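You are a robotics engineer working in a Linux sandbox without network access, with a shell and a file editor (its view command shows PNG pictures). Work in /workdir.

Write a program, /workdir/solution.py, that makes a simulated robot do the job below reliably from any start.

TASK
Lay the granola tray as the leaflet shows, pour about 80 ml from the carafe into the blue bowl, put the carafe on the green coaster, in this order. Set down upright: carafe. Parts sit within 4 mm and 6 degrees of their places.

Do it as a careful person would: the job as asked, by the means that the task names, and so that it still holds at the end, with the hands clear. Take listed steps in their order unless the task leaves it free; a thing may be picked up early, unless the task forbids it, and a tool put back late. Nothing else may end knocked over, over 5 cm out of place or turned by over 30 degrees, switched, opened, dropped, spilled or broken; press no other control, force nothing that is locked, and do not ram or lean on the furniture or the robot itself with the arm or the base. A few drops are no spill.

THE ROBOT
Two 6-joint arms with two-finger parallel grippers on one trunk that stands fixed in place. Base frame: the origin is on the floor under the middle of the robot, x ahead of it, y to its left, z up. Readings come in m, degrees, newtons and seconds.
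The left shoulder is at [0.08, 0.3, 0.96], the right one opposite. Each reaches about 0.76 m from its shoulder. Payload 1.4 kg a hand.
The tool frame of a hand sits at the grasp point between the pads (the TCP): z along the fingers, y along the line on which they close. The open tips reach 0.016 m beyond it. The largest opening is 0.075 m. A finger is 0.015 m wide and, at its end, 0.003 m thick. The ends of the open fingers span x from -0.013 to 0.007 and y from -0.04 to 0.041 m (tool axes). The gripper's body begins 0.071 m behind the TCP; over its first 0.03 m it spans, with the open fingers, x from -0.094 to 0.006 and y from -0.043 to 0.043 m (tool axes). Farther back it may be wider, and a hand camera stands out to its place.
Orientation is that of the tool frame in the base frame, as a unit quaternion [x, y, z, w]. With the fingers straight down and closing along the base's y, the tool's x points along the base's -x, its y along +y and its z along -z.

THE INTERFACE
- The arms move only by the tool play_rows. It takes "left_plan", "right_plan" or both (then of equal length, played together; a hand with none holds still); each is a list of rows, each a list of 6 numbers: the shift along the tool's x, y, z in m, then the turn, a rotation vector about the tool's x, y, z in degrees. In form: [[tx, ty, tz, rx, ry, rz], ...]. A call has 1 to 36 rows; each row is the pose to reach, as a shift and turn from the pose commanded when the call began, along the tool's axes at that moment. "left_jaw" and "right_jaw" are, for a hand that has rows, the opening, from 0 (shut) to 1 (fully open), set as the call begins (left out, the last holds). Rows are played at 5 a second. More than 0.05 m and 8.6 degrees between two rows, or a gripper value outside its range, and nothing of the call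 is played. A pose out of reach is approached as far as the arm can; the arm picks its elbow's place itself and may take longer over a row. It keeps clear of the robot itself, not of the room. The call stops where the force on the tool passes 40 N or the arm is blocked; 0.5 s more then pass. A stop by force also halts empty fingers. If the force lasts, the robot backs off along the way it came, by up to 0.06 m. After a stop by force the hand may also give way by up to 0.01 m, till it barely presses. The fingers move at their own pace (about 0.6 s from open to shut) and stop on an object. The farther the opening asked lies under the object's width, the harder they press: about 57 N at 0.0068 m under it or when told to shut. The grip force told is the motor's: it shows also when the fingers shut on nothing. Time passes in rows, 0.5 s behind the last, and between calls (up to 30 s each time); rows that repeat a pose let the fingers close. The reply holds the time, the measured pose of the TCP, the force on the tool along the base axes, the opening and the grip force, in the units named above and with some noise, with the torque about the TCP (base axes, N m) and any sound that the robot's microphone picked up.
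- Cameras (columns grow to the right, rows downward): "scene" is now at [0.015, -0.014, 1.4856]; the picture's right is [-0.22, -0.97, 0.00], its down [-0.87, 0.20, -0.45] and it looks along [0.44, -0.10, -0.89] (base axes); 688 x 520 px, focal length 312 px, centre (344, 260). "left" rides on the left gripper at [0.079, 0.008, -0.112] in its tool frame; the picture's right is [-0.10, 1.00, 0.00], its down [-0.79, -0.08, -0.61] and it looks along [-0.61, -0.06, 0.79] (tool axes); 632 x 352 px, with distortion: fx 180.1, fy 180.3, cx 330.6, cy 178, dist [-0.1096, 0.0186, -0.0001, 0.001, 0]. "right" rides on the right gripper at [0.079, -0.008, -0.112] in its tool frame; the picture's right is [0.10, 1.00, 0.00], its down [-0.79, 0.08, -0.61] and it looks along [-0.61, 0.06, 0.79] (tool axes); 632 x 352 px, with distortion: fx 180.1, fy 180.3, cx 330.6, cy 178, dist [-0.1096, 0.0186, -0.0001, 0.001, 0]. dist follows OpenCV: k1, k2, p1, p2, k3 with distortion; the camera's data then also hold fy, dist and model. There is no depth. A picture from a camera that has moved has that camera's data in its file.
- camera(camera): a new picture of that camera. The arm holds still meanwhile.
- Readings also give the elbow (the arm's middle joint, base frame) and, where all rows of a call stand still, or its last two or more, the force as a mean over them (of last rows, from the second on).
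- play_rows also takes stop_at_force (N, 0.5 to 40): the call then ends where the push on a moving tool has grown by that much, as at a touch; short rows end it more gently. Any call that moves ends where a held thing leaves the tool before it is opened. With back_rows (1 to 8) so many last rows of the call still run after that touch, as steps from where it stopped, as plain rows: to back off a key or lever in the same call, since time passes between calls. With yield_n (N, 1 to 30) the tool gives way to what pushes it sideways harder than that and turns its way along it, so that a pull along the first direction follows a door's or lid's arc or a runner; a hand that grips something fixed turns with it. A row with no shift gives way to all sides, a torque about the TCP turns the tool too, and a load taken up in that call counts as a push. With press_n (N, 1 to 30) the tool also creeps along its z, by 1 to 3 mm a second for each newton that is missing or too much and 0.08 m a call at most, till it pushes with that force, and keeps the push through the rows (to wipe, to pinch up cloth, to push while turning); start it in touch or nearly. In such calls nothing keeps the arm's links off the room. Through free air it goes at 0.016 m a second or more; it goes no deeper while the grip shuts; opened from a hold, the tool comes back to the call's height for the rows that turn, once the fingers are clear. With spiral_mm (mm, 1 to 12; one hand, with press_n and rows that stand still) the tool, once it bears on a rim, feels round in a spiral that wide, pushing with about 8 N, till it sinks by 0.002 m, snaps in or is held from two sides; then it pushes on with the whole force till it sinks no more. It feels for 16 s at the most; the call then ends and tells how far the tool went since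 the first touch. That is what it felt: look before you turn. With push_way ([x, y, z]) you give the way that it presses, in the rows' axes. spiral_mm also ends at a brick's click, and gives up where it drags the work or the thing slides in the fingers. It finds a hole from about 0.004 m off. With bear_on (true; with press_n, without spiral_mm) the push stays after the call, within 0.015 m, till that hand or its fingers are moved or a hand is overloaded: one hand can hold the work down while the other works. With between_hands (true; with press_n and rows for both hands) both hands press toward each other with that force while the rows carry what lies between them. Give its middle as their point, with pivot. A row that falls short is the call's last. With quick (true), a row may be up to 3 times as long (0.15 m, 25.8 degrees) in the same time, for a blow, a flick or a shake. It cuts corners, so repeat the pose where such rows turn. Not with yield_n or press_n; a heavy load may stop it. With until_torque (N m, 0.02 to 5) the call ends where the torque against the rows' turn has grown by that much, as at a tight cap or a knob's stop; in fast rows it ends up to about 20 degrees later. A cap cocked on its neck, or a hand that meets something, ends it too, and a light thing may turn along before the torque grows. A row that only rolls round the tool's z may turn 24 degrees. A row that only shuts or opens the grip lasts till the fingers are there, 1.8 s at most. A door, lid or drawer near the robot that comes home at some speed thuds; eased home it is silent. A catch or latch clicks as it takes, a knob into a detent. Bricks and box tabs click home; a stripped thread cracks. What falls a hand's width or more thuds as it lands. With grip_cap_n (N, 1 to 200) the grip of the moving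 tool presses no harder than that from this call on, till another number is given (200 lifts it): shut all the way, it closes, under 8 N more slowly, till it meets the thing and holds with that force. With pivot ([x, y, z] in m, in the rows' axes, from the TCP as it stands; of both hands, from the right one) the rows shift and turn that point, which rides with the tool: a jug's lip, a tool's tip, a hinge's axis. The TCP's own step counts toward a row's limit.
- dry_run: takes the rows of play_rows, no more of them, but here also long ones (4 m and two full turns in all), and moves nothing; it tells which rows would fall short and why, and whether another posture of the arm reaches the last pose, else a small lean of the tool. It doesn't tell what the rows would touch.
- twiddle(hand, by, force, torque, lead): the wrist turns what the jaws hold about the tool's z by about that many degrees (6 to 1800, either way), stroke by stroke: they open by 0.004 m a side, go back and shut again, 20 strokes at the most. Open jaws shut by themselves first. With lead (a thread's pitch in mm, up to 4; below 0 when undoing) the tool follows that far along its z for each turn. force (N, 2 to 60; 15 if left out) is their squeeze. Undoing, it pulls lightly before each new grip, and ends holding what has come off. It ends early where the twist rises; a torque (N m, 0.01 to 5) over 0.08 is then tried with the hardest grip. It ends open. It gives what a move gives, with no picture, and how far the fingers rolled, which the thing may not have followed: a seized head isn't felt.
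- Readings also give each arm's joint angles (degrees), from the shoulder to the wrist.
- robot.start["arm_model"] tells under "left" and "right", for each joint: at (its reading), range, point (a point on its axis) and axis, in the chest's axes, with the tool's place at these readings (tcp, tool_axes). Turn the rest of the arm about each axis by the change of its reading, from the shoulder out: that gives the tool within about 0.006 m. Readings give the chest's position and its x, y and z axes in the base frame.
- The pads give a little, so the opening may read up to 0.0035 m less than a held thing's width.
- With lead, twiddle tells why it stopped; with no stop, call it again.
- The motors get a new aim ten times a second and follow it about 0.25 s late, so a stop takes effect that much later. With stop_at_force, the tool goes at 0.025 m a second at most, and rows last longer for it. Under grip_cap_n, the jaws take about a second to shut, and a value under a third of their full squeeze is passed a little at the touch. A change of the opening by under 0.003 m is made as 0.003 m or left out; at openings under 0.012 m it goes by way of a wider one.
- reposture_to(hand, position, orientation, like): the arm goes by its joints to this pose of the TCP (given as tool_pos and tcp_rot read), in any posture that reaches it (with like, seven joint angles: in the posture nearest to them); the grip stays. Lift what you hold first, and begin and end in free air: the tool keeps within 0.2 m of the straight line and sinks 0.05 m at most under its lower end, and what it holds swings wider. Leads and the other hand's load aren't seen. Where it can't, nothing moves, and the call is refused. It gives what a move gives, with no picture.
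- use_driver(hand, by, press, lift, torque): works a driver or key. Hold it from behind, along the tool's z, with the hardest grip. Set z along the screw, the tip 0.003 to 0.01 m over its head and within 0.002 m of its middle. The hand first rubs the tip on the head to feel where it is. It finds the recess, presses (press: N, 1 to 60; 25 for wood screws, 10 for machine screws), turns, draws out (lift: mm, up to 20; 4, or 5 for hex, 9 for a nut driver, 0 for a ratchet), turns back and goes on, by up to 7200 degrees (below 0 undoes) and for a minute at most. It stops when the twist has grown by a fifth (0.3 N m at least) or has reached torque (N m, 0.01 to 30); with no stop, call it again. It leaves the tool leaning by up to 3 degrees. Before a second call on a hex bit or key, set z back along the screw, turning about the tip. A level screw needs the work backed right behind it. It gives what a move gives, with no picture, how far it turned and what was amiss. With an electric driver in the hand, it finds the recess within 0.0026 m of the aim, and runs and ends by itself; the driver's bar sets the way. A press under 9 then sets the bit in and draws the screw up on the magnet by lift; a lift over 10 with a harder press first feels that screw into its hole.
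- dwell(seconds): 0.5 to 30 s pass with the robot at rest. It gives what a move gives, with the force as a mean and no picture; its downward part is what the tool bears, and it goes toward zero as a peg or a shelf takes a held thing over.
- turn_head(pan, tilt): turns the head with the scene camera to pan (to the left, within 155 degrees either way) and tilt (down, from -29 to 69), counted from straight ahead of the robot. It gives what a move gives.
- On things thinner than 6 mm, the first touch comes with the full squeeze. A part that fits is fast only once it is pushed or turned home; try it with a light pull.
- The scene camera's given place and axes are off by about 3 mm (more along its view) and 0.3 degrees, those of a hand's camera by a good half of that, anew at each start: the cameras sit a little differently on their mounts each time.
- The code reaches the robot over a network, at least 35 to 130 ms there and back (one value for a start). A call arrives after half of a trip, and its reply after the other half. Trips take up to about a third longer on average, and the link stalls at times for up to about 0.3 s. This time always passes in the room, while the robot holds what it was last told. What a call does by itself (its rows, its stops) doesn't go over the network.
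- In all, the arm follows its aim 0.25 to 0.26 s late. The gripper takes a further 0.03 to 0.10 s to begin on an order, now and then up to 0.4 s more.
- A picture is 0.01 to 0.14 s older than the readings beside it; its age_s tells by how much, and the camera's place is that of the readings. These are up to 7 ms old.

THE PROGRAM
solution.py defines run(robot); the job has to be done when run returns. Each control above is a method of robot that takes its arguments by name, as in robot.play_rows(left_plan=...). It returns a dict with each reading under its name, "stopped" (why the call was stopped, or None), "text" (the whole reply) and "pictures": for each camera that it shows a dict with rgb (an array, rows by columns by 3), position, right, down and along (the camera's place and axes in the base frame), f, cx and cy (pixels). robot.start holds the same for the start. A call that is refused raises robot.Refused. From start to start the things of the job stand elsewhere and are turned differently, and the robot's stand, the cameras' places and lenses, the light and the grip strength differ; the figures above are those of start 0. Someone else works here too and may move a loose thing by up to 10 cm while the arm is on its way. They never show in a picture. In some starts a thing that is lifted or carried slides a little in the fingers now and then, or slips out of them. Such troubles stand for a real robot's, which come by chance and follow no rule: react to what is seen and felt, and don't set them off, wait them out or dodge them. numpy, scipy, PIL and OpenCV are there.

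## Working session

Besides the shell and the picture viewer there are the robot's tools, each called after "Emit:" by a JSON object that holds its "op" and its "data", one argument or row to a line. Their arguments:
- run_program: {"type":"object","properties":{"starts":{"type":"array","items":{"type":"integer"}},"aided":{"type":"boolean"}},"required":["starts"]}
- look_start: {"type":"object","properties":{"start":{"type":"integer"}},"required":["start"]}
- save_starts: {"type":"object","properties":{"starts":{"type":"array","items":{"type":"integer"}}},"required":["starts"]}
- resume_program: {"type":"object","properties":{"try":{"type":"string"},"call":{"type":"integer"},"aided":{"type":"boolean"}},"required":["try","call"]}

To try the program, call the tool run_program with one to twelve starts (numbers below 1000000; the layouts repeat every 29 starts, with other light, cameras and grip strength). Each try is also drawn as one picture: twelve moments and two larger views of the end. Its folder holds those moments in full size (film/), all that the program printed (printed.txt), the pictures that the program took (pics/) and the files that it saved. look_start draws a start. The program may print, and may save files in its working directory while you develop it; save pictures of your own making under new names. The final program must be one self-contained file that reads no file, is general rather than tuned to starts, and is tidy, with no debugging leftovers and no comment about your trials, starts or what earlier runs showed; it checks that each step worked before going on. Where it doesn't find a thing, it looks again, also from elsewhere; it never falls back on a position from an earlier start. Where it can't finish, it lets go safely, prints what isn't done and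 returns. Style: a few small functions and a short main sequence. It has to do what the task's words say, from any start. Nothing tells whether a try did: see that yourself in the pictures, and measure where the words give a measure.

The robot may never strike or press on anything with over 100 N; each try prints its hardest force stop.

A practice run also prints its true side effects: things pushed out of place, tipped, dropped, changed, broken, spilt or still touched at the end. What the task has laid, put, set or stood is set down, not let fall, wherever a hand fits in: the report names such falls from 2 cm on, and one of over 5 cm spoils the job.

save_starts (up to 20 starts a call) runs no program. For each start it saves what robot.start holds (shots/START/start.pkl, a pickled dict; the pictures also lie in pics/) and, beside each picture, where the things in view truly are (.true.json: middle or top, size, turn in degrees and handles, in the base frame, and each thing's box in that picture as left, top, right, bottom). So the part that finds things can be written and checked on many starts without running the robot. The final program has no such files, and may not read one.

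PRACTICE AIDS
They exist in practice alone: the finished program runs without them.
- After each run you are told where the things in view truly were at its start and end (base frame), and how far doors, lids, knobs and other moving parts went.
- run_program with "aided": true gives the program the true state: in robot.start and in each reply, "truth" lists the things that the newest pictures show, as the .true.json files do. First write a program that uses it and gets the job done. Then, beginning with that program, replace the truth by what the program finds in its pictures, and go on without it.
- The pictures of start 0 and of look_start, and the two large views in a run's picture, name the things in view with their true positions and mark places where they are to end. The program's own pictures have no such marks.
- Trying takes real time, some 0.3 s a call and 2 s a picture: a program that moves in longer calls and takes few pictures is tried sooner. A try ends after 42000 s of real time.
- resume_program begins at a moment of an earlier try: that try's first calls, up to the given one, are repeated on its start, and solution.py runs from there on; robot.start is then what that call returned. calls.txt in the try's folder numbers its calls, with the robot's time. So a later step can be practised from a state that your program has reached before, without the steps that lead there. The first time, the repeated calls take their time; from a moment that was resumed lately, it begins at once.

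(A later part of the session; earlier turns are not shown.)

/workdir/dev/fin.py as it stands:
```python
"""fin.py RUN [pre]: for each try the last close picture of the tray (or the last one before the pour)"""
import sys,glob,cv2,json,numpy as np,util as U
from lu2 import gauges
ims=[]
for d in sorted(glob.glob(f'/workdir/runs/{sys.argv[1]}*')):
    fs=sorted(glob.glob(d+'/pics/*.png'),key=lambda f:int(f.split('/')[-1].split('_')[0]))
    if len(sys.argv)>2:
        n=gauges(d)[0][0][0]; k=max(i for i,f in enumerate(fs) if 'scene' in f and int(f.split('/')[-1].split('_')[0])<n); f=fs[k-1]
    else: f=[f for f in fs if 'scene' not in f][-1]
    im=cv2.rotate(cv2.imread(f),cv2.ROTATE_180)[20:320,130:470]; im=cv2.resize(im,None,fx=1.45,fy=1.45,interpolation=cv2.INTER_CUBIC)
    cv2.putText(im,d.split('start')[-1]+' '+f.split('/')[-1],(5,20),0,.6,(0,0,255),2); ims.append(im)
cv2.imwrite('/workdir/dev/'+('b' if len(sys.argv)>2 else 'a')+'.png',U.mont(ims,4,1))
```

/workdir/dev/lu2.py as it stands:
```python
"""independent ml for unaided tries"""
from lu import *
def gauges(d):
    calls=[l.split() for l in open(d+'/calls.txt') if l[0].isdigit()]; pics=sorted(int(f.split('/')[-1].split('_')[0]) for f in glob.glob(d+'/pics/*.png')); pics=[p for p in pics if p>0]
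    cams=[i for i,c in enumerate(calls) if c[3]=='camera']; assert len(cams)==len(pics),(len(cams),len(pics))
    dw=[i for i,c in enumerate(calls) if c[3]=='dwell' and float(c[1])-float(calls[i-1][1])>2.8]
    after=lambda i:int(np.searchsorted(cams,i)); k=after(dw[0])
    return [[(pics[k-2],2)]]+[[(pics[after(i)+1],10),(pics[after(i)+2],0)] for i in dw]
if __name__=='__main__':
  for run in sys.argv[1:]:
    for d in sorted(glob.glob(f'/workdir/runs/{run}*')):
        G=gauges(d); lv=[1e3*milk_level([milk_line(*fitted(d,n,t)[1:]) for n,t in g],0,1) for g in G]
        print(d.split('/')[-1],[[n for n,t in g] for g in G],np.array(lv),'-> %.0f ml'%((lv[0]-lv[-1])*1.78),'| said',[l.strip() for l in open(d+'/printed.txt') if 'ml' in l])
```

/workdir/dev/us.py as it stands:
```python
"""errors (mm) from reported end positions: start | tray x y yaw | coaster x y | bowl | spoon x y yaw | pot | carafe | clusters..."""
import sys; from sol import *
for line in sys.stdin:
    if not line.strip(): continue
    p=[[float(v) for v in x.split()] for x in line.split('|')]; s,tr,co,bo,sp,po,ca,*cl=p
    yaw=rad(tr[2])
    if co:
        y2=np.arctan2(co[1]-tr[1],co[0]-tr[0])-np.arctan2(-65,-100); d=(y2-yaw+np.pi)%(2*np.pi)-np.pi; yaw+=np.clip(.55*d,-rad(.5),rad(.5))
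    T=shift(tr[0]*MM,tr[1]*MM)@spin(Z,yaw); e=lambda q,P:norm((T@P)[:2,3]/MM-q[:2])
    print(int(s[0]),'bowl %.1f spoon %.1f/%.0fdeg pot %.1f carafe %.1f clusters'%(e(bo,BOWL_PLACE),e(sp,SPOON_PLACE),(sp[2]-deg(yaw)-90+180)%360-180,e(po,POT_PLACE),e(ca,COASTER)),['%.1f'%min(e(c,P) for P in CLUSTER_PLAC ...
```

View /workdir/dev/a.png

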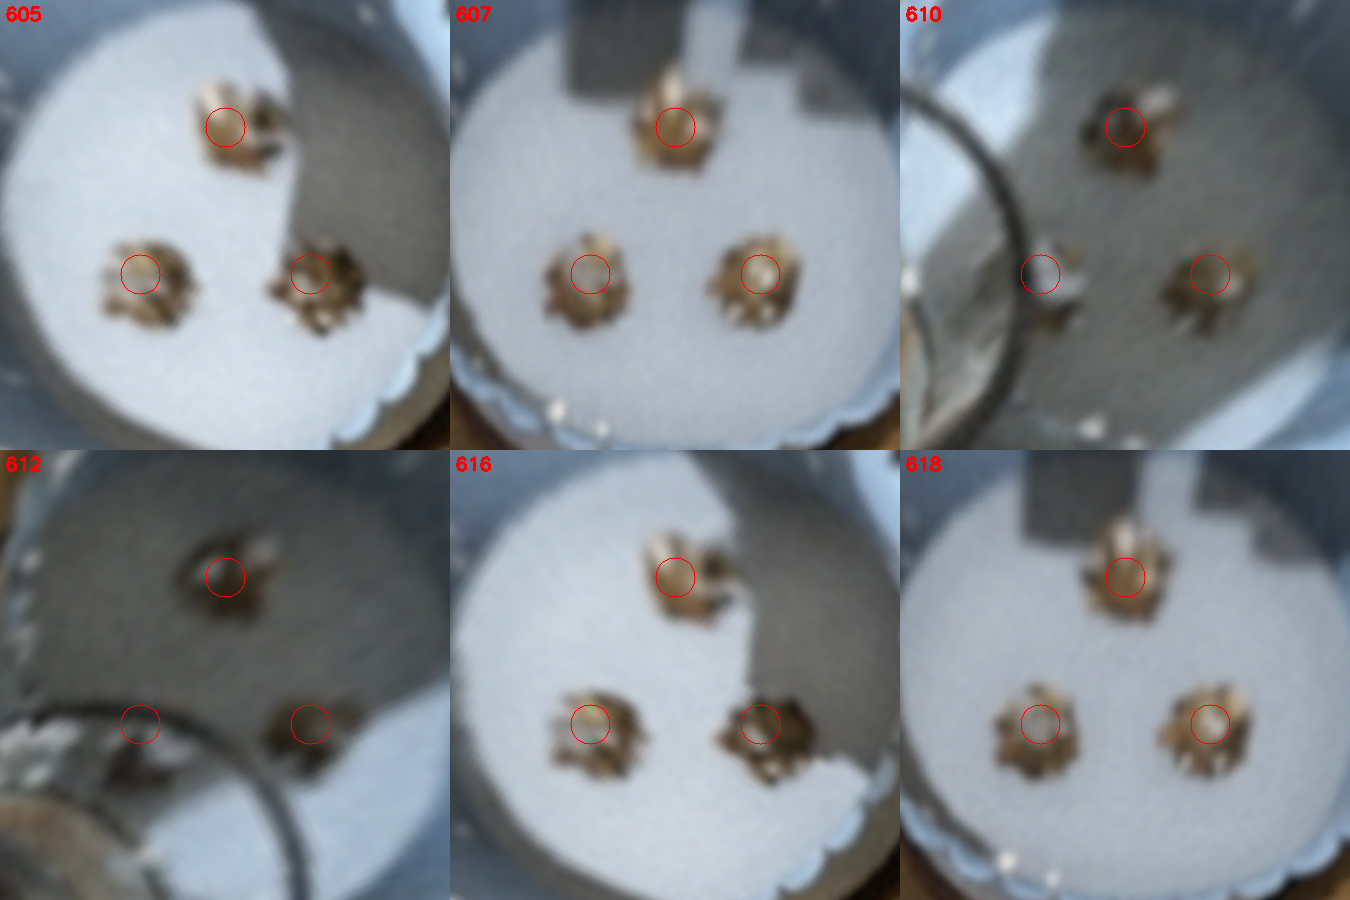

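Emit:
{"op": "run_program", "data": {
  "starts": [161,162,163,164,165,166,167,168,169,170]
}}

```text
start 161: the program ran to its end; ended at 749 s after 413 calls; force stops 0; side effects: none; picture: runs/057_start161/film.png
truly, at the start (base frame, m): blue bowl middle [0.551, 0.294, 0.768], turned -92.0 degrees; breakfast spoon middle [0.448, -0.397, 0.754], turned -76.0 degrees; syrup pot middle [0.543, -0.301, 0.766], turned -166.0 degrees; large granola cluster middle [0.421, 0.413, 0.755], turned -92.0 degrees; large granola cluster middle [0.398, 0.344, 0.755], turned -42.0 degrees; large granola cluster middle [0.416, 0.274, 0.755], turned 8.0 degrees; bamboo granola tray middle [0.474, 0.044, 0.75], turned 13.0 degrees; carafe middle [0.593, -0.438, 0.8], turned -166.0 degrees; green coaster top [0.391, -0.041, 0.752], turned -167.0 degrees; breakfast parts tray middle [0.493, 0.341, 0.745], turned -92.0 degrees; breakfast fittings tray middle [0.521, -0.379, 0.745], turned -166.0 degrees
truly, at the end (base frame, m): blue bowl middle [0.466, 0.054, 0.772], turned -155.0 degrees; breakfast spoon middle [0.578, 0.069, 0.758], turned 102.0 degrees; syrup pot middle [0.354, 0.086, 0.77], turned -134.0 degrees; large granola cluster middle [0.451, 0.04, 0.763], turned -109.0 degrees; large granola cluster middle [0.486, 0.047, 0.763], turned -129.0 degrees; large granola cluster middle [0.461, 0.075, 0.763], turned -10.0 degrees; bamboo granola tray middle [0.474, 0.044, 0.75], turned 13.0 degrees; carafe middle [0.391, -0.041, 0.808], turned -44.0 degrees; green coaster top [0.391, -0.041, 0.752], turned -167.0 degrees
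80 ml poured

start 162: the program ran to its end; ended at 921 s after 551 calls; force stops 0; side effects: none; picture: runs/057_start162/film.png
truly, at the start (base frame, m): blue bowl middle [0.545, 0.247, 0.768], turned -90.0 degrees; breakfast spoon middle [0.461, -0.428, 0.754], turned -4.0 degrees; syrup pot middle [0.399, -0.308, 0.766], turned -94.0 degrees; large granola cluster middle [0.411, 0.363, 0.755], turned -90.0 degrees; large granola cluster middle [0.391, 0.293, 0.755], turned -40.0 degrees; large granola cluster middle [0.411, 0.224, 0.755], turned 10.0 degrees; bamboo granola tray middle [0.535, -0.03, 0.75], turned -85.0 degrees; carafe middle [0.545, -0.303, 0.8], turned -94.0 degrees; green coaster top [0.461, 0.064, 0.752], turned 95.0 degrees; breakfast fittings tray middle [0.467, -0.353, 0.745], turned -94.0 degrees; breakfast parts tray middle [0.486, 0.293, 0.745], turned -90.0 degrees
truly, at the end (base frame, m): blue bowl middle [0.546, -0.02, 0.772], turned -67.0 degrees; breakfast spoon middle [0.546, -0.137, 0.758], turned 6.0 degrees; syrup pot middle [0.593, 0.084, 0.77], turned 8.0 degrees; large granola cluster middle [0.565, -0.021, 0.763], turned -164.0 degrees; large granola cluster middle [0.535, -0.005, 0.763], turned 49.0 degrees; bamboo granola tray middle [0.535, -0.03, 0.75], turned -85.0 degrees; carafe middle [0.461, 0.064, 0.808], turned -79.0 degrees; green coaster top [0.461, 0.064, 0.752], turned 95.0 degrees
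the cluster is not where it was; looking again
80 ml poured

start 163: the program ran to its end; ended at 813 s after 440 calls; force stops 0; side effects: none; picture: runs/057_start163/film.png
truly, at the start (base frame, m): blue bowl middle [0.447, 0.301, 0.768], turned -93.0 degrees; breakfast spoon middle [0.548, -0.352, 0.754], turned 90.0 degrees; syrup pot middle [0.433, -0.423, 0.766], turned 0.0 degrees; large granola cluster middle [0.319, 0.423, 0.755], turned -93.0 degrees; large granola cluster middle [0.295, 0.355, 0.755], turned -43.0 degrees; large granola cluster middle [0.311, 0.284, 0.755], turned 7.0 degrees; bamboo granola tray middle [0.373, -0.019, 0.75], turned 90.0 degrees; carafe middle [0.417, -0.278, 0.8], turned 0.0 degrees; green coaster top [0.437, -0.119, 0.752], turned -90.0 degrees; breakfast parts tray middle [0.39, 0.35, 0.745], turned -93.0 degrees; breakfast fittings tray middle [0.473, -0.352, 0.745], turned 0.0 degrees; breakfast leaflet middle [0.676, 0.083, 0.873], turned -91.0 degrees
truly, at the end (base frame, m): blue bowl middle [0.361, -0.025, 0.772], turned -123.0 degrees; breakfast spoon middle [0.374, 0.089, 0.758], turned 179.0 degrees; syrup pot middle [0.305, -0.126, 0.77], turned 53.0 degrees; large granola cluster middle [0.341, -0.024, 0.763], turned 176.0 degrees; large granola cluster middle [0.37, -0.043, 0.763], turned 165.0 degrees; large granola cluster middle [0.37, -0.008, 0.763], turned -25.0 degrees; bamboo granola tray middle [0.373, -0.019, 0.75], turned 90.0 degrees; carafe middle [0.437, -0.119, 0.808], turned 20.0 degrees; green coaster top [0.437, -0.119, 0.752], turned -90.0 degrees; breakfast parts tray middle [0.39, 0.35, 0.745], turned -93.0 degrees; breakfast fittings tray middle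 [0.473, -0.352, 0.745], turned 0.0 degrees
78 ml poured

start 164: the program ran to its end; ended at 966 s after 561 calls; force stops 0; side effects: none; picture: runs/057_start164/film.png
truly, at the start (base frame, m): blue bowl middle [0.557, 0.31, 0.768], turned -90.0 degrees; breakfast spoon middle [0.577, -0.35, 0.756], turned 132.0 degrees; syrup pot middle [0.538, -0.479, 0.769], turned 42.0 degrees; large granola cluster middle [0.422, 0.424, 0.755], turned -90.0 degrees; large granola cluster middle [0.402, 0.355, 0.755], turned -40.0 degrees; large granola cluster middle [0.423, 0.285, 0.755], turned 10.0 degrees; bamboo granola tray middle [0.476, -0.029, 0.75], turned 17.0 degrees; carafe middle [0.43, -0.381, 0.801], turned 42.0 degrees; green coaster top [0.399, -0.12, 0.752], turned -163.0 degrees; breakfast parts tray middle [0.497, 0.355, 0.745], turned -90.0 degrees; breakfast fittings tray middle [0.521, -0.4, 0.747], turned 42.0 degrees
truly, at the end (base frame, m): blue bowl middle [0.471, -0.02, 0.772], turned -144.0 degrees; breakfast spoon middle [0.582, 0.003, 0.758], turned 109.0 degrees; syrup pot middle [0.355, 0.004, 0.77], turned 111.0 degrees; large granola cluster middle [0.455, -0.035, 0.763], turned 95.0 degrees; large granola cluster middle [0.49, -0.023, 0.763], turned 1.0 degrees; large granola cluster middle [0.464, -0.002, 0.763], turned -13.0 degrees; bamboo granola tray middle [0.478, -0.03, 0.75], turned 17.0 degrees; carafe middle [0.401, -0.12, 0.808], turned -171.0 degrees; green coaster top [0.401, -0.121, 0.752], turned -163.0 degrees
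the cluster is no longer seen in the fingers; looking again
83 ml poured

start 165: the program ran to its end; ended at 695 s after 370 calls; force stops 0; side effects: none; picture: runs/057_start165/film.png
truly, at the start (base frame, m): blue bowl middle [0.514, 0.136, 0.768], turned -90.0 degrees; breakfast spoon middle [0.444, -0.524, 0.754], turned 0.0 degrees; syrup pot middle [0.373, -0.41, 0.766], turned -90.0 degrees; large granola cluster middle [0.378, 0.25, 0.755], turned -90.0 degrees; large granola cluster middle [0.359, 0.18, 0.755], turned -40.0 degrees; large granola cluster middle [0.38, 0.11, 0.755], turned 10.0 degrees; bamboo granola tray middle [0.417, -0.132, 0.75], turned -81.0 degrees; carafe middle [0.518, -0.394, 0.8], turned -90.0 degrees; green coaster top [0.338, -0.043, 0.752], turned 99.0 degrees; breakfast parts tray middle [0.453, 0.181, 0.745], turned -90.0 degrees; breakfast fittings tray middle [0.443, -0.449, 0.745], turned -90.0 degrees; breakfast leaflet middle [0.742, -0.129, 0.873], turned -96.0 degrees
truly, at the end (base frame, m): blue bowl middle [0.429, -0.124, 0.772], turned -95.0 degrees; breakfast spoon middle [0.435, -0.239, 0.758], turned 9.0 degrees; syrup pot middle [0.469, -0.014, 0.77], turned 69.0 degrees; large granola cluster middle [0.421, -0.143, 0.763], turned -113.0 degrees; large granola cluster middle [0.417, -0.107, 0.763], turned -1.0 degrees; large granola cluster middle [0.448, -0.121, 0.763], turned -48.0 degrees; bamboo granola tray middle [0.417, -0.132, 0.75], turned -81.0 degrees; carafe middle [0.338, -0.043, 0.808], turned -26.0 degrees; green coaster top [0.338, -0.043, 0.752], turned 99.0 degrees; breakfast fittings tray middle [0.443, -0.449, 0.745], turned -90.0 degrees
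the cluster is not where it was; looking again
82 ml poured

start 166: the program ran to its end; ended at 778 s after 432 calls; force stops 0; side effects: none; picture: runs/057_start166/film.png
truly, at the start (base frame, m): blue bowl middle [0.546, 0.278, 0.768], turned -89.0 degrees; breakfast spoon middle [0.452, -0.421, 0.754], turned -105.0 degrees; syrup pot middle [0.582, -0.384, 0.766], turned 165.0 degrees; large granola cluster middle [0.408, 0.389, 0.755], turned -89.0 degrees; large granola cluster middle [0.39, 0.319, 0.755], turned -39.0 degrees; large granola cluster middle [0.412, 0.25, 0.755], turned 11.0 degrees; bamboo granola tray middle [0.486, -0.005, 0.75], turned -88.0 degrees; carafe middle [0.558, -0.528, 0.8], turned 165.0 degrees; green coaster top [0.418, 0.093, 0.752], turned 92.0 degrees; breakfast parts tray middle [0.485, 0.321, 0.745], turned -89.0 degrees; breakfast fittings tray middle [0.525, -0.441, 0.745], turned 165.0 degrees; granola bar middle [0.66, -0.77, 0.748], turned -87.0 degrees
truly, at the end (base frame, m): blue bowl middle [0.498, 0.003, 0.772], turned -104.0 degrees; breakfast spoon middle [0.491, -0.111, 0.758], turned 3.0 degrees; syrup pot middle [0.55, 0.106, 0.77], turned -140.0 degrees; large granola cluster middle [0.488, 0.018, 0.763], turned 163.0 degrees; large granola cluster middle [0.517, 0.002, 0.763], turned -107.0 degrees; large granola cluster middle [0.488, -0.013, 0.763], turned -6.0 degrees; bamboo granola tray middle [0.486, -0.005, 0.75], turned -88.0 degrees; carafe middle [0.419, 0.092, 0.808], turned -64.0 degrees
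81 ml poured

start 167: the program ran to its end; ended at 732 s after 394 calls; force stops 0; side effects: none; picture: runs/057_start167/film.png
truly, at the start (base frame, m): blue bowl middle [0.445, 0.347, 0.768], turned -93.0 degrees; breakfast spoon middle [0.456, -0.395, 0.754], turned 30.0 degrees; syrup pot middle [0.338, -0.33, 0.766], turned -61.0 degrees; large granola cluster middle [0.317, 0.47, 0.755], turned -93.0 degrees; large granola cluster middle [0.294, 0.401, 0.755], turned -43.0 degrees; large granola cluster middle [0.31, 0.331, 0.755], turned 7.0 degrees; bamboo granola tray middle [0.377, 0.078, 0.75], turned -15.0 degrees; carafe middle [0.457, -0.245, 0.8], turned -61.0 degrees; green coaster top [0.263, 0.042, 0.752], turned 165.0 degrees; breakfast fittings tray middle [0.419, -0.33, 0.745], turned -61.0 degrees; breakfast parts tray middle [0.388, 0.396, 0.745], turned -93.0 degrees; breakfast leaflet middle [0.68, 0.127, 0.873], turned -91.0 degrees; granola bar middle [0.56, -0.67, 0.748], turned -87.0 degrees
truly, at the end (base frame, m): blue bowl middle [0.374, 0.09, 0.772], turned -135.0 degrees; breakfast spoon middle [0.481, 0.051, 0.758], turned 75.0 degrees; syrup pot middle [0.29, 0.172, 0.77], turned 147.0 degrees; large granola cluster middle [0.354, 0.087, 0.763], turned -178.0 degrees; large granola cluster middle [0.388, 0.078, 0.763], turned 172.0 degrees; large granola cluster middle [0.378, 0.11, 0.763], turned 164.0 degrees; bamboo granola tray middle [0.377, 0.078, 0.75], turned -15.0 degrees; carafe middle [0.262, 0.041, 0.808], turned -1.0 degrees; green coaster top [0.263, 0.042, 0.752], turned 165.0 degrees; breakfast parts tray middle [0.389, 0.397, 0.745], turned -94.0 degrees; breakfast fittings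 tray middle [0.419, -0.33, 0.745], turned -61.0 degrees
the bowl is not where it was; looking again
81 ml poured

start 168: the program ran to its end; ended at 875 s after 463 calls; force stops 0; side effects: none; picture: runs/057_start168/film.png
truly, at the start (base frame, m): blue bowl middle [0.496, 0.347, 0.768], turned -90.0 degrees; breakfast spoon middle [0.403, -0.287, 0.755], turned -157.0 degrees; syrup pot middle [0.512, -0.366, 0.768], turned 113.0 degrees; large granola cluster middle [0.36, 0.46, 0.755], turned -90.0 degrees; large granola cluster middle [0.341, 0.39, 0.755], turned -40.0 degrees; large granola cluster middle [0.362, 0.321, 0.755], turned 10.0 degrees; bamboo granola tray middle [0.424, 0.035, 0.75], turned 156.0 degrees; carafe middle [0.384, -0.435, 0.802], turned 113.0 degrees; green coaster top [0.541, 0.055, 0.752], turned -24.0 degrees; breakfast fittings tray middle [0.432, -0.356, 0.747], turned 113.0 degrees; breakfast parts tray middle [0.436, 0.391, 0.745], turned -90.0 degrees; breakfast leaflet middle [0.735, 0.106, 0.873], turned -87.0 degrees
truly, at the end (base frame, m): blue bowl middle [0.427, 0.02, 0.772], turned -122.0 degrees; breakfast spoon middle [0.325, 0.077, 0.758], turned -113.0 degrees; syrup pot middle [0.497, -0.071, 0.77], turned 110.0 degrees; large granola cluster middle [0.415, 0.004, 0.763], turned 78.0 degrees; large granola cluster middle [0.446, 0.025, 0.763], turned -120.0 degrees; large granola cluster middle [0.414, 0.037, 0.763], turned -115.0 degrees; bamboo granola tray middle [0.424, 0.035, 0.75], turned 156.0 degrees; carafe middle [0.541, 0.054, 0.808], turned 50.0 degrees; green coaster top [0.542, 0.055, 0.752], turned -24.0 degrees; breakfast parts tray middle [0.436, 0.392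, 0.745], turned -90.0 degrees; breakfast fittings tray middle [0.432, -0.356, 0.747], turned 113.0 degrees
80 ml poured

start 169: the program ran to its end; ended at 835 s after 460 calls; force stops 0; side effects: none; picture: runs/057_start169/film.png
truly, at the start (base frame, m): blue bowl middle [0.55, 0.312, 0.768], turned -98.0 degrees; breakfast spoon middle [0.479, -0.417, 0.754], turned 5.0 degrees; syrup pot middle [0.4, -0.308, 0.766], turned -85.0 degrees; large granola cluster middle [0.431, 0.443, 0.755], turned -98.0 degrees; large granola cluster middle [0.403, 0.377, 0.755], turned -48.0 degrees; large granola cluster middle [0.413, 0.305, 0.755], turned 2.0 degrees; bamboo granola tray middle [0.46, 0.036, 0.75], turned -84.0 degrees; carafe middle [0.543, -0.281, 0.8], turned -85.0 degrees; green coaster top [0.385, 0.128, 0.752], turned 96.0 degrees; breakfast fittings tray middle [0.473, -0.342, 0.745], turned -85.0 degrees; breakfast parts tray middle [0.496, 0.365, 0.745], turned -98.0 degrees
truly, at the end (base frame, m): blue bowl middle [0.47, 0.044, 0.772], turned -148.0 degrees; breakfast spoon middle [0.474, -0.071, 0.758], turned 7.0 degrees; syrup pot middle [0.516, 0.15, 0.77], turned -54.0 degrees; large granola cluster middle [0.491, 0.047, 0.763], turned -177.0 degrees; large granola cluster middle [0.458, 0.06, 0.763], turned -161.0 degrees; large granola cluster middle [0.464, 0.026, 0.763], turned -159.0 degrees; bamboo granola tray middle [0.46, 0.036, 0.75], turned -84.0 degrees; carafe middle [0.384, 0.128, 0.808], turned -42.0 degrees
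74 ml poured

start 170: the program ran to its end; ended at 798 s after 445 calls; force stops 0; side effects: none; picture: runs/057_start170/film.png
truly, at the start (base frame, m): blue bowl middle [0.509, 0.162, 0.768], turned -88.0 degrees; breakfast spoon middle [0.452, -0.602, 0.754], turned -28.0 degrees; syrup pot middle [0.445, -0.467, 0.766], turned -118.0 degrees; large granola cluster middle [0.37, 0.272, 0.755], turned -88.0 degrees; large granola cluster middle [0.353, 0.201, 0.755], turned -38.0 degrees; large granola cluster middle [0.376, 0.133, 0.755], turned 12.0 degrees; bamboo granola tray middle [0.437, -0.139, 0.75], turned -105.0 degrees; carafe middle [0.58, -0.523, 0.8], turned -118.0 degrees; green coaster top [0.4, -0.025, 0.752], turned 75.0 degrees; breakfast parts tray middle [0.448, 0.205, 0.745], turned -88.0 degrees; breakfast fittings tray middle [0.488, -0.536, 0.745], turned -118.0 degrees; breakfast leaflet middle [0.743, -0.099, 0.873], turned -91.0 degrees
truly, at the end (base frame, m): blue bowl middle [0.451, -0.135, 0.772], turned -80.0 degrees; breakfast spoon middle [0.411, -0.242, 0.758], turned -15.0 degrees; syrup pot middle [0.533, -0.051, 0.77], turned -3.0 degrees; large granola cluster middle [0.445, -0.117, 0.763], turned -86.0 degrees; large granola cluster middle [0.437, -0.151, 0.763], turned -52.0 degrees; large granola cluster middle [0.469, -0.142, 0.763], turned -101.0 degrees; bamboo granola tray middle [0.438, -0.138, 0.75], turned -105.0 degrees; carafe middle [0.403, -0.024, 0.808], turned -4.0 degrees; breakfast fittings tray middle [0.488, -0.536, 0.745], turned -118.0 degrees
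80 ml poured
```

```bash
cd /workdir/dev; cmp ../solution.py final.py && echo "solution.py = final.py"; ls ../runs | tail -11 | tr '\n' ' '; echo; python us.py <<'E'
161|474 44 13|391 -41|466 54|578 69 102|354 86|391 -41|451 40|486 47|461 75
162|535 -30 -85|461 64|546 -20|546 -137 6|593 84|461 64|565 -21|535 -5
163|373 -19 90|437 -119|361 -25|374 89 179|305 -126|437 -119|341 -24|370 -43|370 -8
164|478 -30 17|401 -121|471 -20|582 3 109|355 4|401 -120|455 -35|490 -23|464 -2
165|417 -132 -81|338 -43|429 -124|435 -239 9|469 -14|338 -43|421 -143|417 -107|448 -121
166|486 -5 -88|418 93|498 3|491 -111 3|550 106|419 92|488 18|517 2|488 -13
167|377 78 -15|263 42|374 90|481 51 75|290 172|262 41|354 87|388 78|378 110
168|424 35 156|542 55|427 20|325 77 -113|497 -71|541 54|415 4|446 25|414 37
169|460 36 -84|385 128|470 44|474 -71 7|516 150|384 128|491 47|458 60|464 26
170|438 -138 -105||451 -135|411 -242 -15|533 -51|403 -24|445 -117|437 -151|469 -142
E
python lu2.py 057; python fin.py 057; cp a.png c.png; python uc2.py 057_start162 535 -30 -85
```

```text
solution.py = final.py
056_start160 057_start161 057_start162 057_start163 057_start164 057_start165 057_start166 057_start167 057_start168 057_start169 057_start170 
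161 bowl 0.6 spoon 1.7/-1deg pot 0.5 carafe 0.6 clusters ['1.0', '2.4', '1.5']
162 bowl 3.0 spoon 1.5/1deg pot 0.4 carafe 0.4 clusters ['1.0', '1.9']
163 bowl 0.1 spoon 0.6/-1deg pot 0.8 carafe 0.7 clusters ['1.0', '1.2', '0.8']
164 bowl 2.2 spoon 1.8/2deg pot 0.3 carafe 1.2 clusters ['0.6', '2.7', '1.0']
165 bowl 1.1 spoon 1.6/0deg pot 1.5 carafe 0.5 clusters ['0.5', '2.3', '0.7']
166 bowl 1.6 spoon 2.5/1deg pot 1.0 carafe 1.5 clusters ['0.5', '0.4', '3.0']
167 bowl 1.2 spoon 1.5/0deg pot 0.7 carafe 1.5 clusters ['1.6', '0.8', '1.5']
168 bowl 2.8 spoon 1.4/1deg pot 1.4 carafe 0.8 clusters ['1.8', '2.2', '1.0']
169 bowl 1.5 spoon 2.6/1deg pot 0.6 carafe 0.9 clusters ['1.7', '2.0', '1.0']
170 bowl 0.3 spoon 1.0/0deg pot 1.4 carafe 2.0 clusters ['1.3', '1.8', '1.9']
057_start161 [[396], [403, 405], [413, 415]] [72.5 37.  26. ] -> 83 ml | said ['80 ml poured']
057_start162 [[542], [550, 552], [559, 561]] [65.5 28.5 24. ] -> 74 ml | said ['80 ml poured']
057_start163 [[427], [434, 436], [444, 446]] [71.  33.5 25.5] -> 81 ml | said ['78 ml poured']
057_start164 [[546], [554, 556], [563, 565]] [81.5 46.5 33.5] -> 85 ml | said ['83 ml poured']
057_start165 [[346], [353, 355], [365, 367]] [67.5 51.5 10. ] -> 102 ml | said ['82 ml poured']
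057_start166 [[415], [422, 424], [432, 434]] [73.5 40.  27. ] -> 83 ml | said ['81 ml poured']
057_start167 [[371], [378, 380], [390, 392]] [75.  42.5 16.5] -> 104 ml | said ['81 ml poured']
057_start168 [[442], [449, 451], [459, 461]] [77.5 42.5 34.5] -> 77 ml | said ['80 ml poured']
057_start169 [[449], [457, 459], [466, 468]] [81.5 45.5 38.5] -> 77 ml | said ['74 ml poured']
057_start170 [[427], [434, 436], [444, 446]] [71.5 38.5 29. ] -> 76 ml | said ['80 ml poured']
```

View /workdir/dev/c.png

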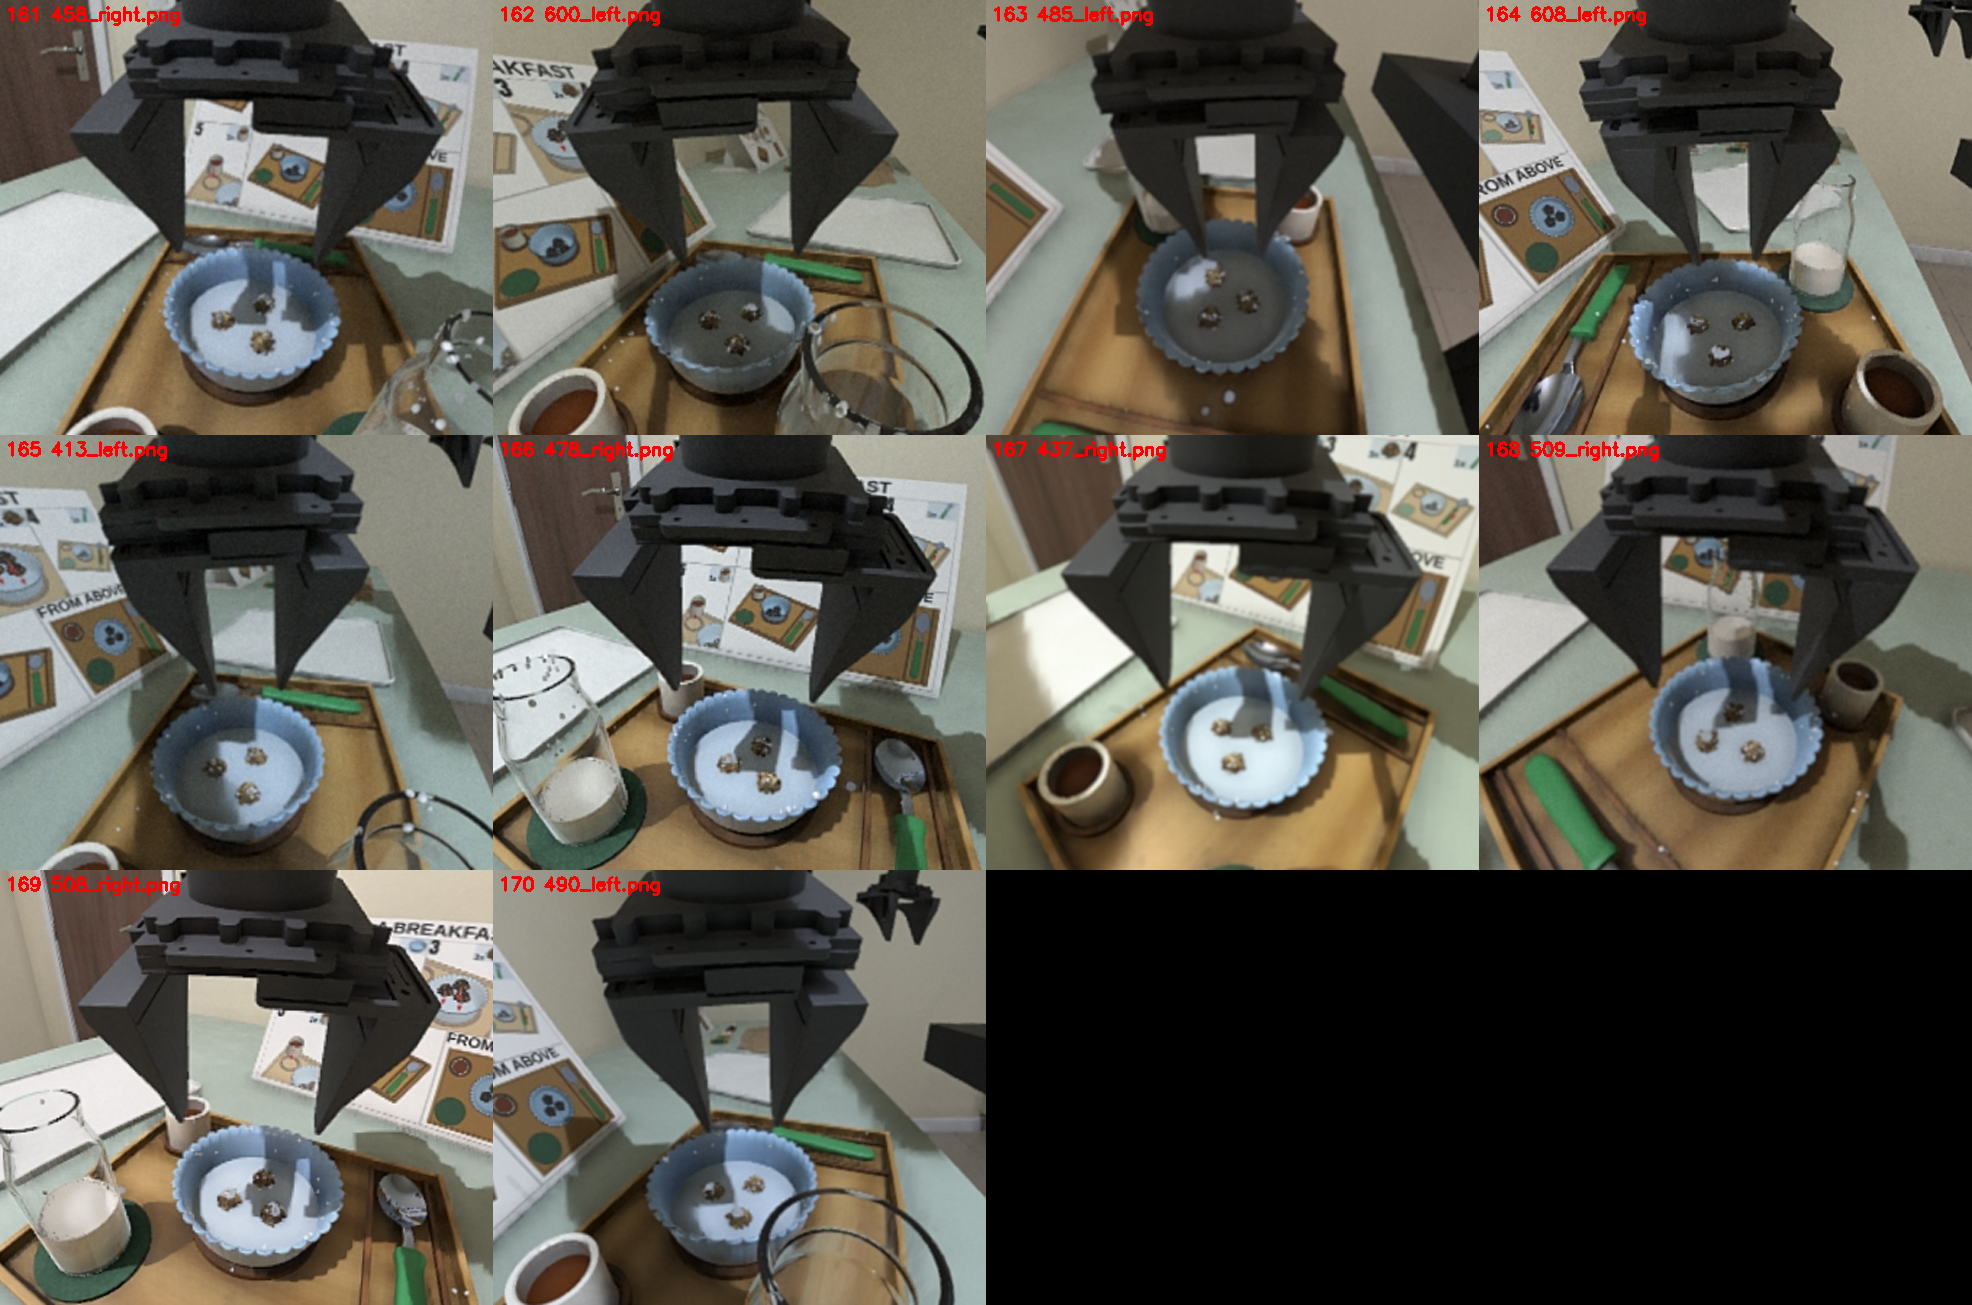

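View /workdir/dev/a.png

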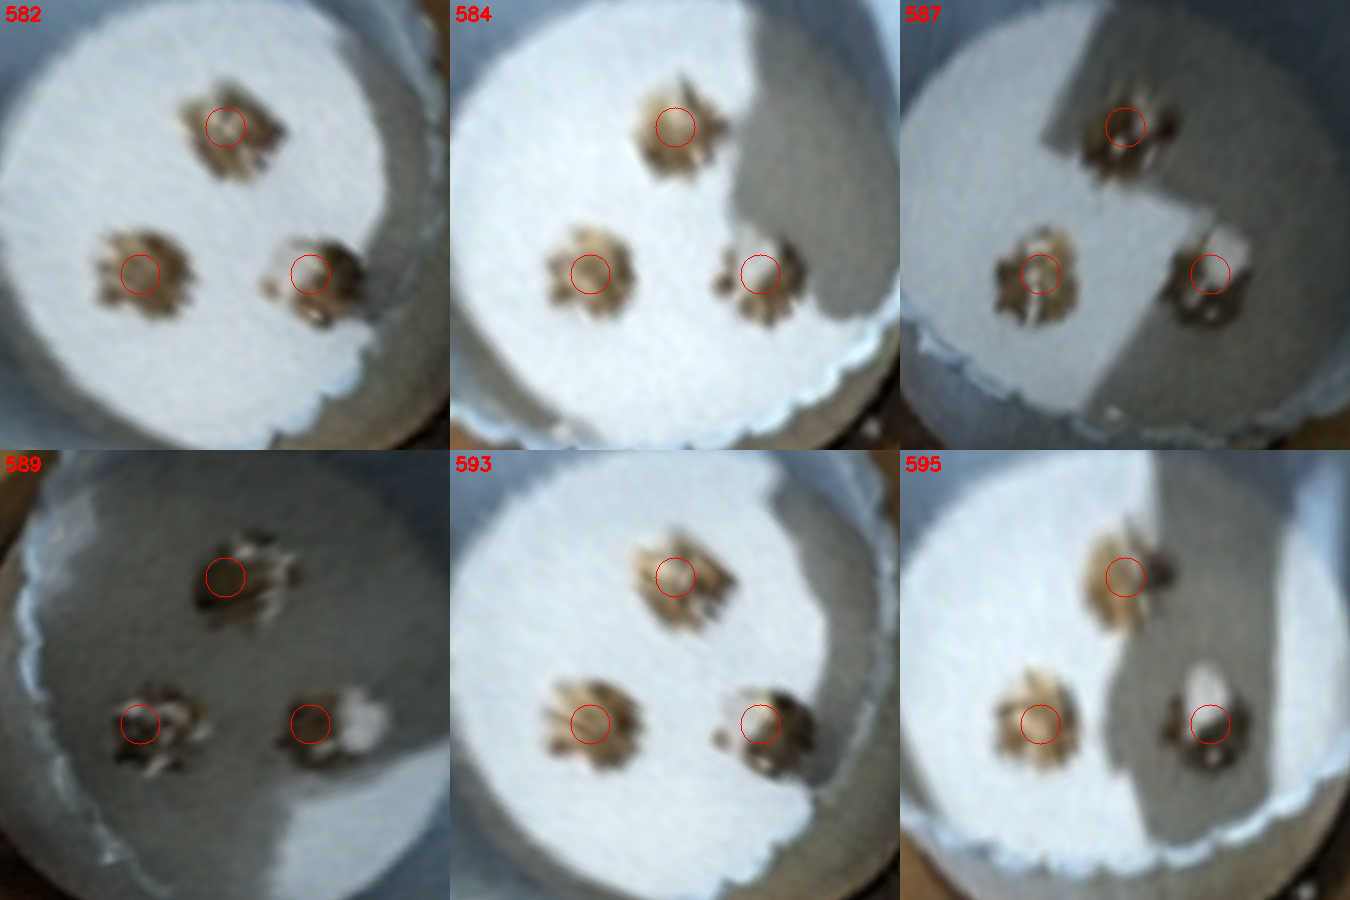

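```bash
cd /workdir/dev; cat lu.py; python lu.py 057_start165 346 365:10 367; cp a.png b.png; python lu.py 057_start167 371 390:10 392; python -c "
import cv2,numpy as np
a,b=cv2.imread('b.png'),cv2.imread('a.png'); print(a.shape,b.shape); cv2.imwrite('c.png',np.vstack([a,b]))"
```

```text
"""lu.py RUN n n ..: levels in a try's own pictures, from a fresh fit of the carafe in the hand"""
from an import *
import json
from lv2 import cyl
def pic(d,n):
    f=glob.glob(f'{d}/pics/{int(n):03d}_*.png')[0]; p=json.load(open(f[:-3]+'json')); p['rgb']=cv2.imread(f)[...,::-1]; return p,'left' if 'left' in f else 'right'
S0=pickle.load(open(glob.glob('/workdir/shots/*/start.pkl')[0],'rb'))
def mount(side): return inv(pose(Rotation.from_quat(S0[side+'_tcp_rot']),S0[side+'_tool_pos']))@camera_pose(S0['pictures'][side])
def fitted(d,n,tilt=0):
    p,side=pic(d,n); cam=camera_pose(p); tool=cam@inv(mount(side)); best=None
    for g in CARAFE.grips:
        B=Belief(); v=View(p,B,lambda s:cam,np.zeros(0,int),[carry(tool,q) for q in gripper(.051)[:5]]); th=Thing(B,CARAFE)
        th.put(tool@inv(g),spread(4,5,4,0)); View.debug=None
        for _ in range(3): ok=v.fit(th); th.loosen(spread(1.5,2,2,0))
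        s=View.debug['good'].sum() if View.debug else 0
        if best is None or s>best[0]: best=s,v,th
    s,v,th=best; P=th.pose()
    # the true vertical: the carafe's axis, tipped back by the planned tilt
    way=P[:3,2]*(1,1,0); ax=np.cross(P[:3,2],tool[:3,0]*0+np.cross(tool[:3,1],P[:3,2])); 
    f=np.cross(tool[:3,1],P[:3,2]); f*=np.sign(f@tool[:3,2]); f/=norm(f); up=P[:3,2]*np.cos(rad(tilt))-f*np.sin(rad(tilt))
    R=pose(Rotation.align_vectors([[0,0,1]],[up])[0],(0,0,0)); v.pose_of=lambda s:R@cam; th.put(R@P,np.zeros(6)); return s,v,th
if __name__=='__main__':
    d=glob.glob(f'/workdir/runs/{sys.argv[1]}')[0]; ims=[]; 
    for a in sys.argv[2:]:
        lines=[]
        for b in a.split('+'):
            n,_,t=b.partition(':'); s,v,th=fitted(d,n,float(t or 0)); im=cyl(v,th.pose()); line=milk_line(v,th); lines.append(line); pad=np.full((len(im),60,3),255,np.uint8)
            for h,x,y in zip(HEIGHTS,*line): cv2.circle(pad,(int(x*59),int((105-h*1e3)*5)),1,(0,0,0),-1); cv2.circle(pad,(int(y*59),int((105-h*1e3)*5)),1,(255,0,0),-1)
            cv2.putText(im,'%s %.1f'%(n,1e3*milk_level([line],0,1)),(60,15),0,.6,(255,0,0),2); ims.append(np.hstack([im,pad]))
        print(a,'%.0f'%s,1e3*milk_level(lines,0,1))
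    cv2.imwrite('a.png',U.mont(ims,min(4,len(ims)),1))
346 89 67.0
365:10 88 10.0
367 85 45.5
371 84 74.0
390:10 94 88.0
392 78 29.0
(540, 780, 3) (540, 780, 3)
```

View /workdir/dev/c.png

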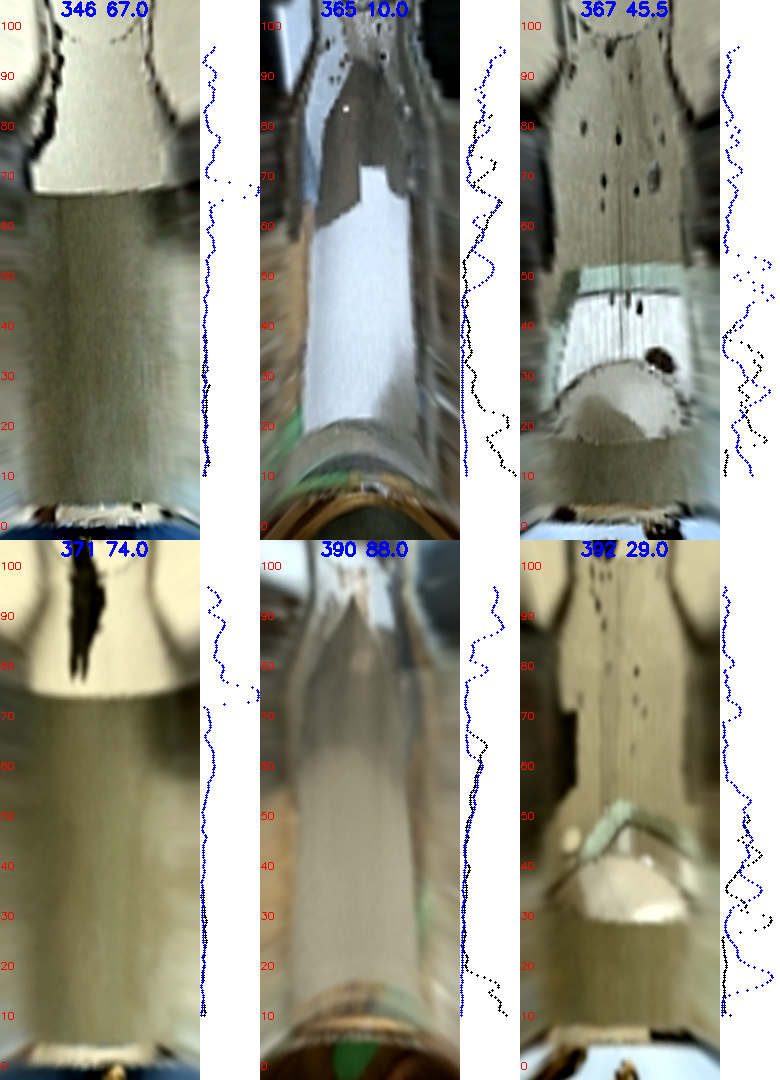

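```bash
cd /workdir/dev; ls ../runs/057_start165/pics | grep png | sort -n | awk -F_ '$1>355&&$1<375' | tr '\n' ' '; ls ../runs/057_start167/pics | grep png | sort -n | awk -F_ '$1>380&&$1<400' | tr '\n' ' '; echo; python lu.py 057_start165 346 367:10+369; cp a.png b.png; python lu.py 057_start167 371 392:10+394; python -c "
import cv2,numpy as np
a,b=cv2.imread('b.png'),cv2.imread('a.png'); cv2.imwrite('c.png',np.vstack([a,b]))"
```

```text
357_right.png 359_right.png 363_right.png 365_right.png 367_right.png 369_right.png 371_right.png 373_right.png 382_right.png 384_right.png 388_right.png 390_right.png 392_right.png 394_right.png 396_right.png 398_right.png 
346 89 67.0
367:10+369 89 21.5
371 84 74.0
392:10+394 84 29.500000000000004
```

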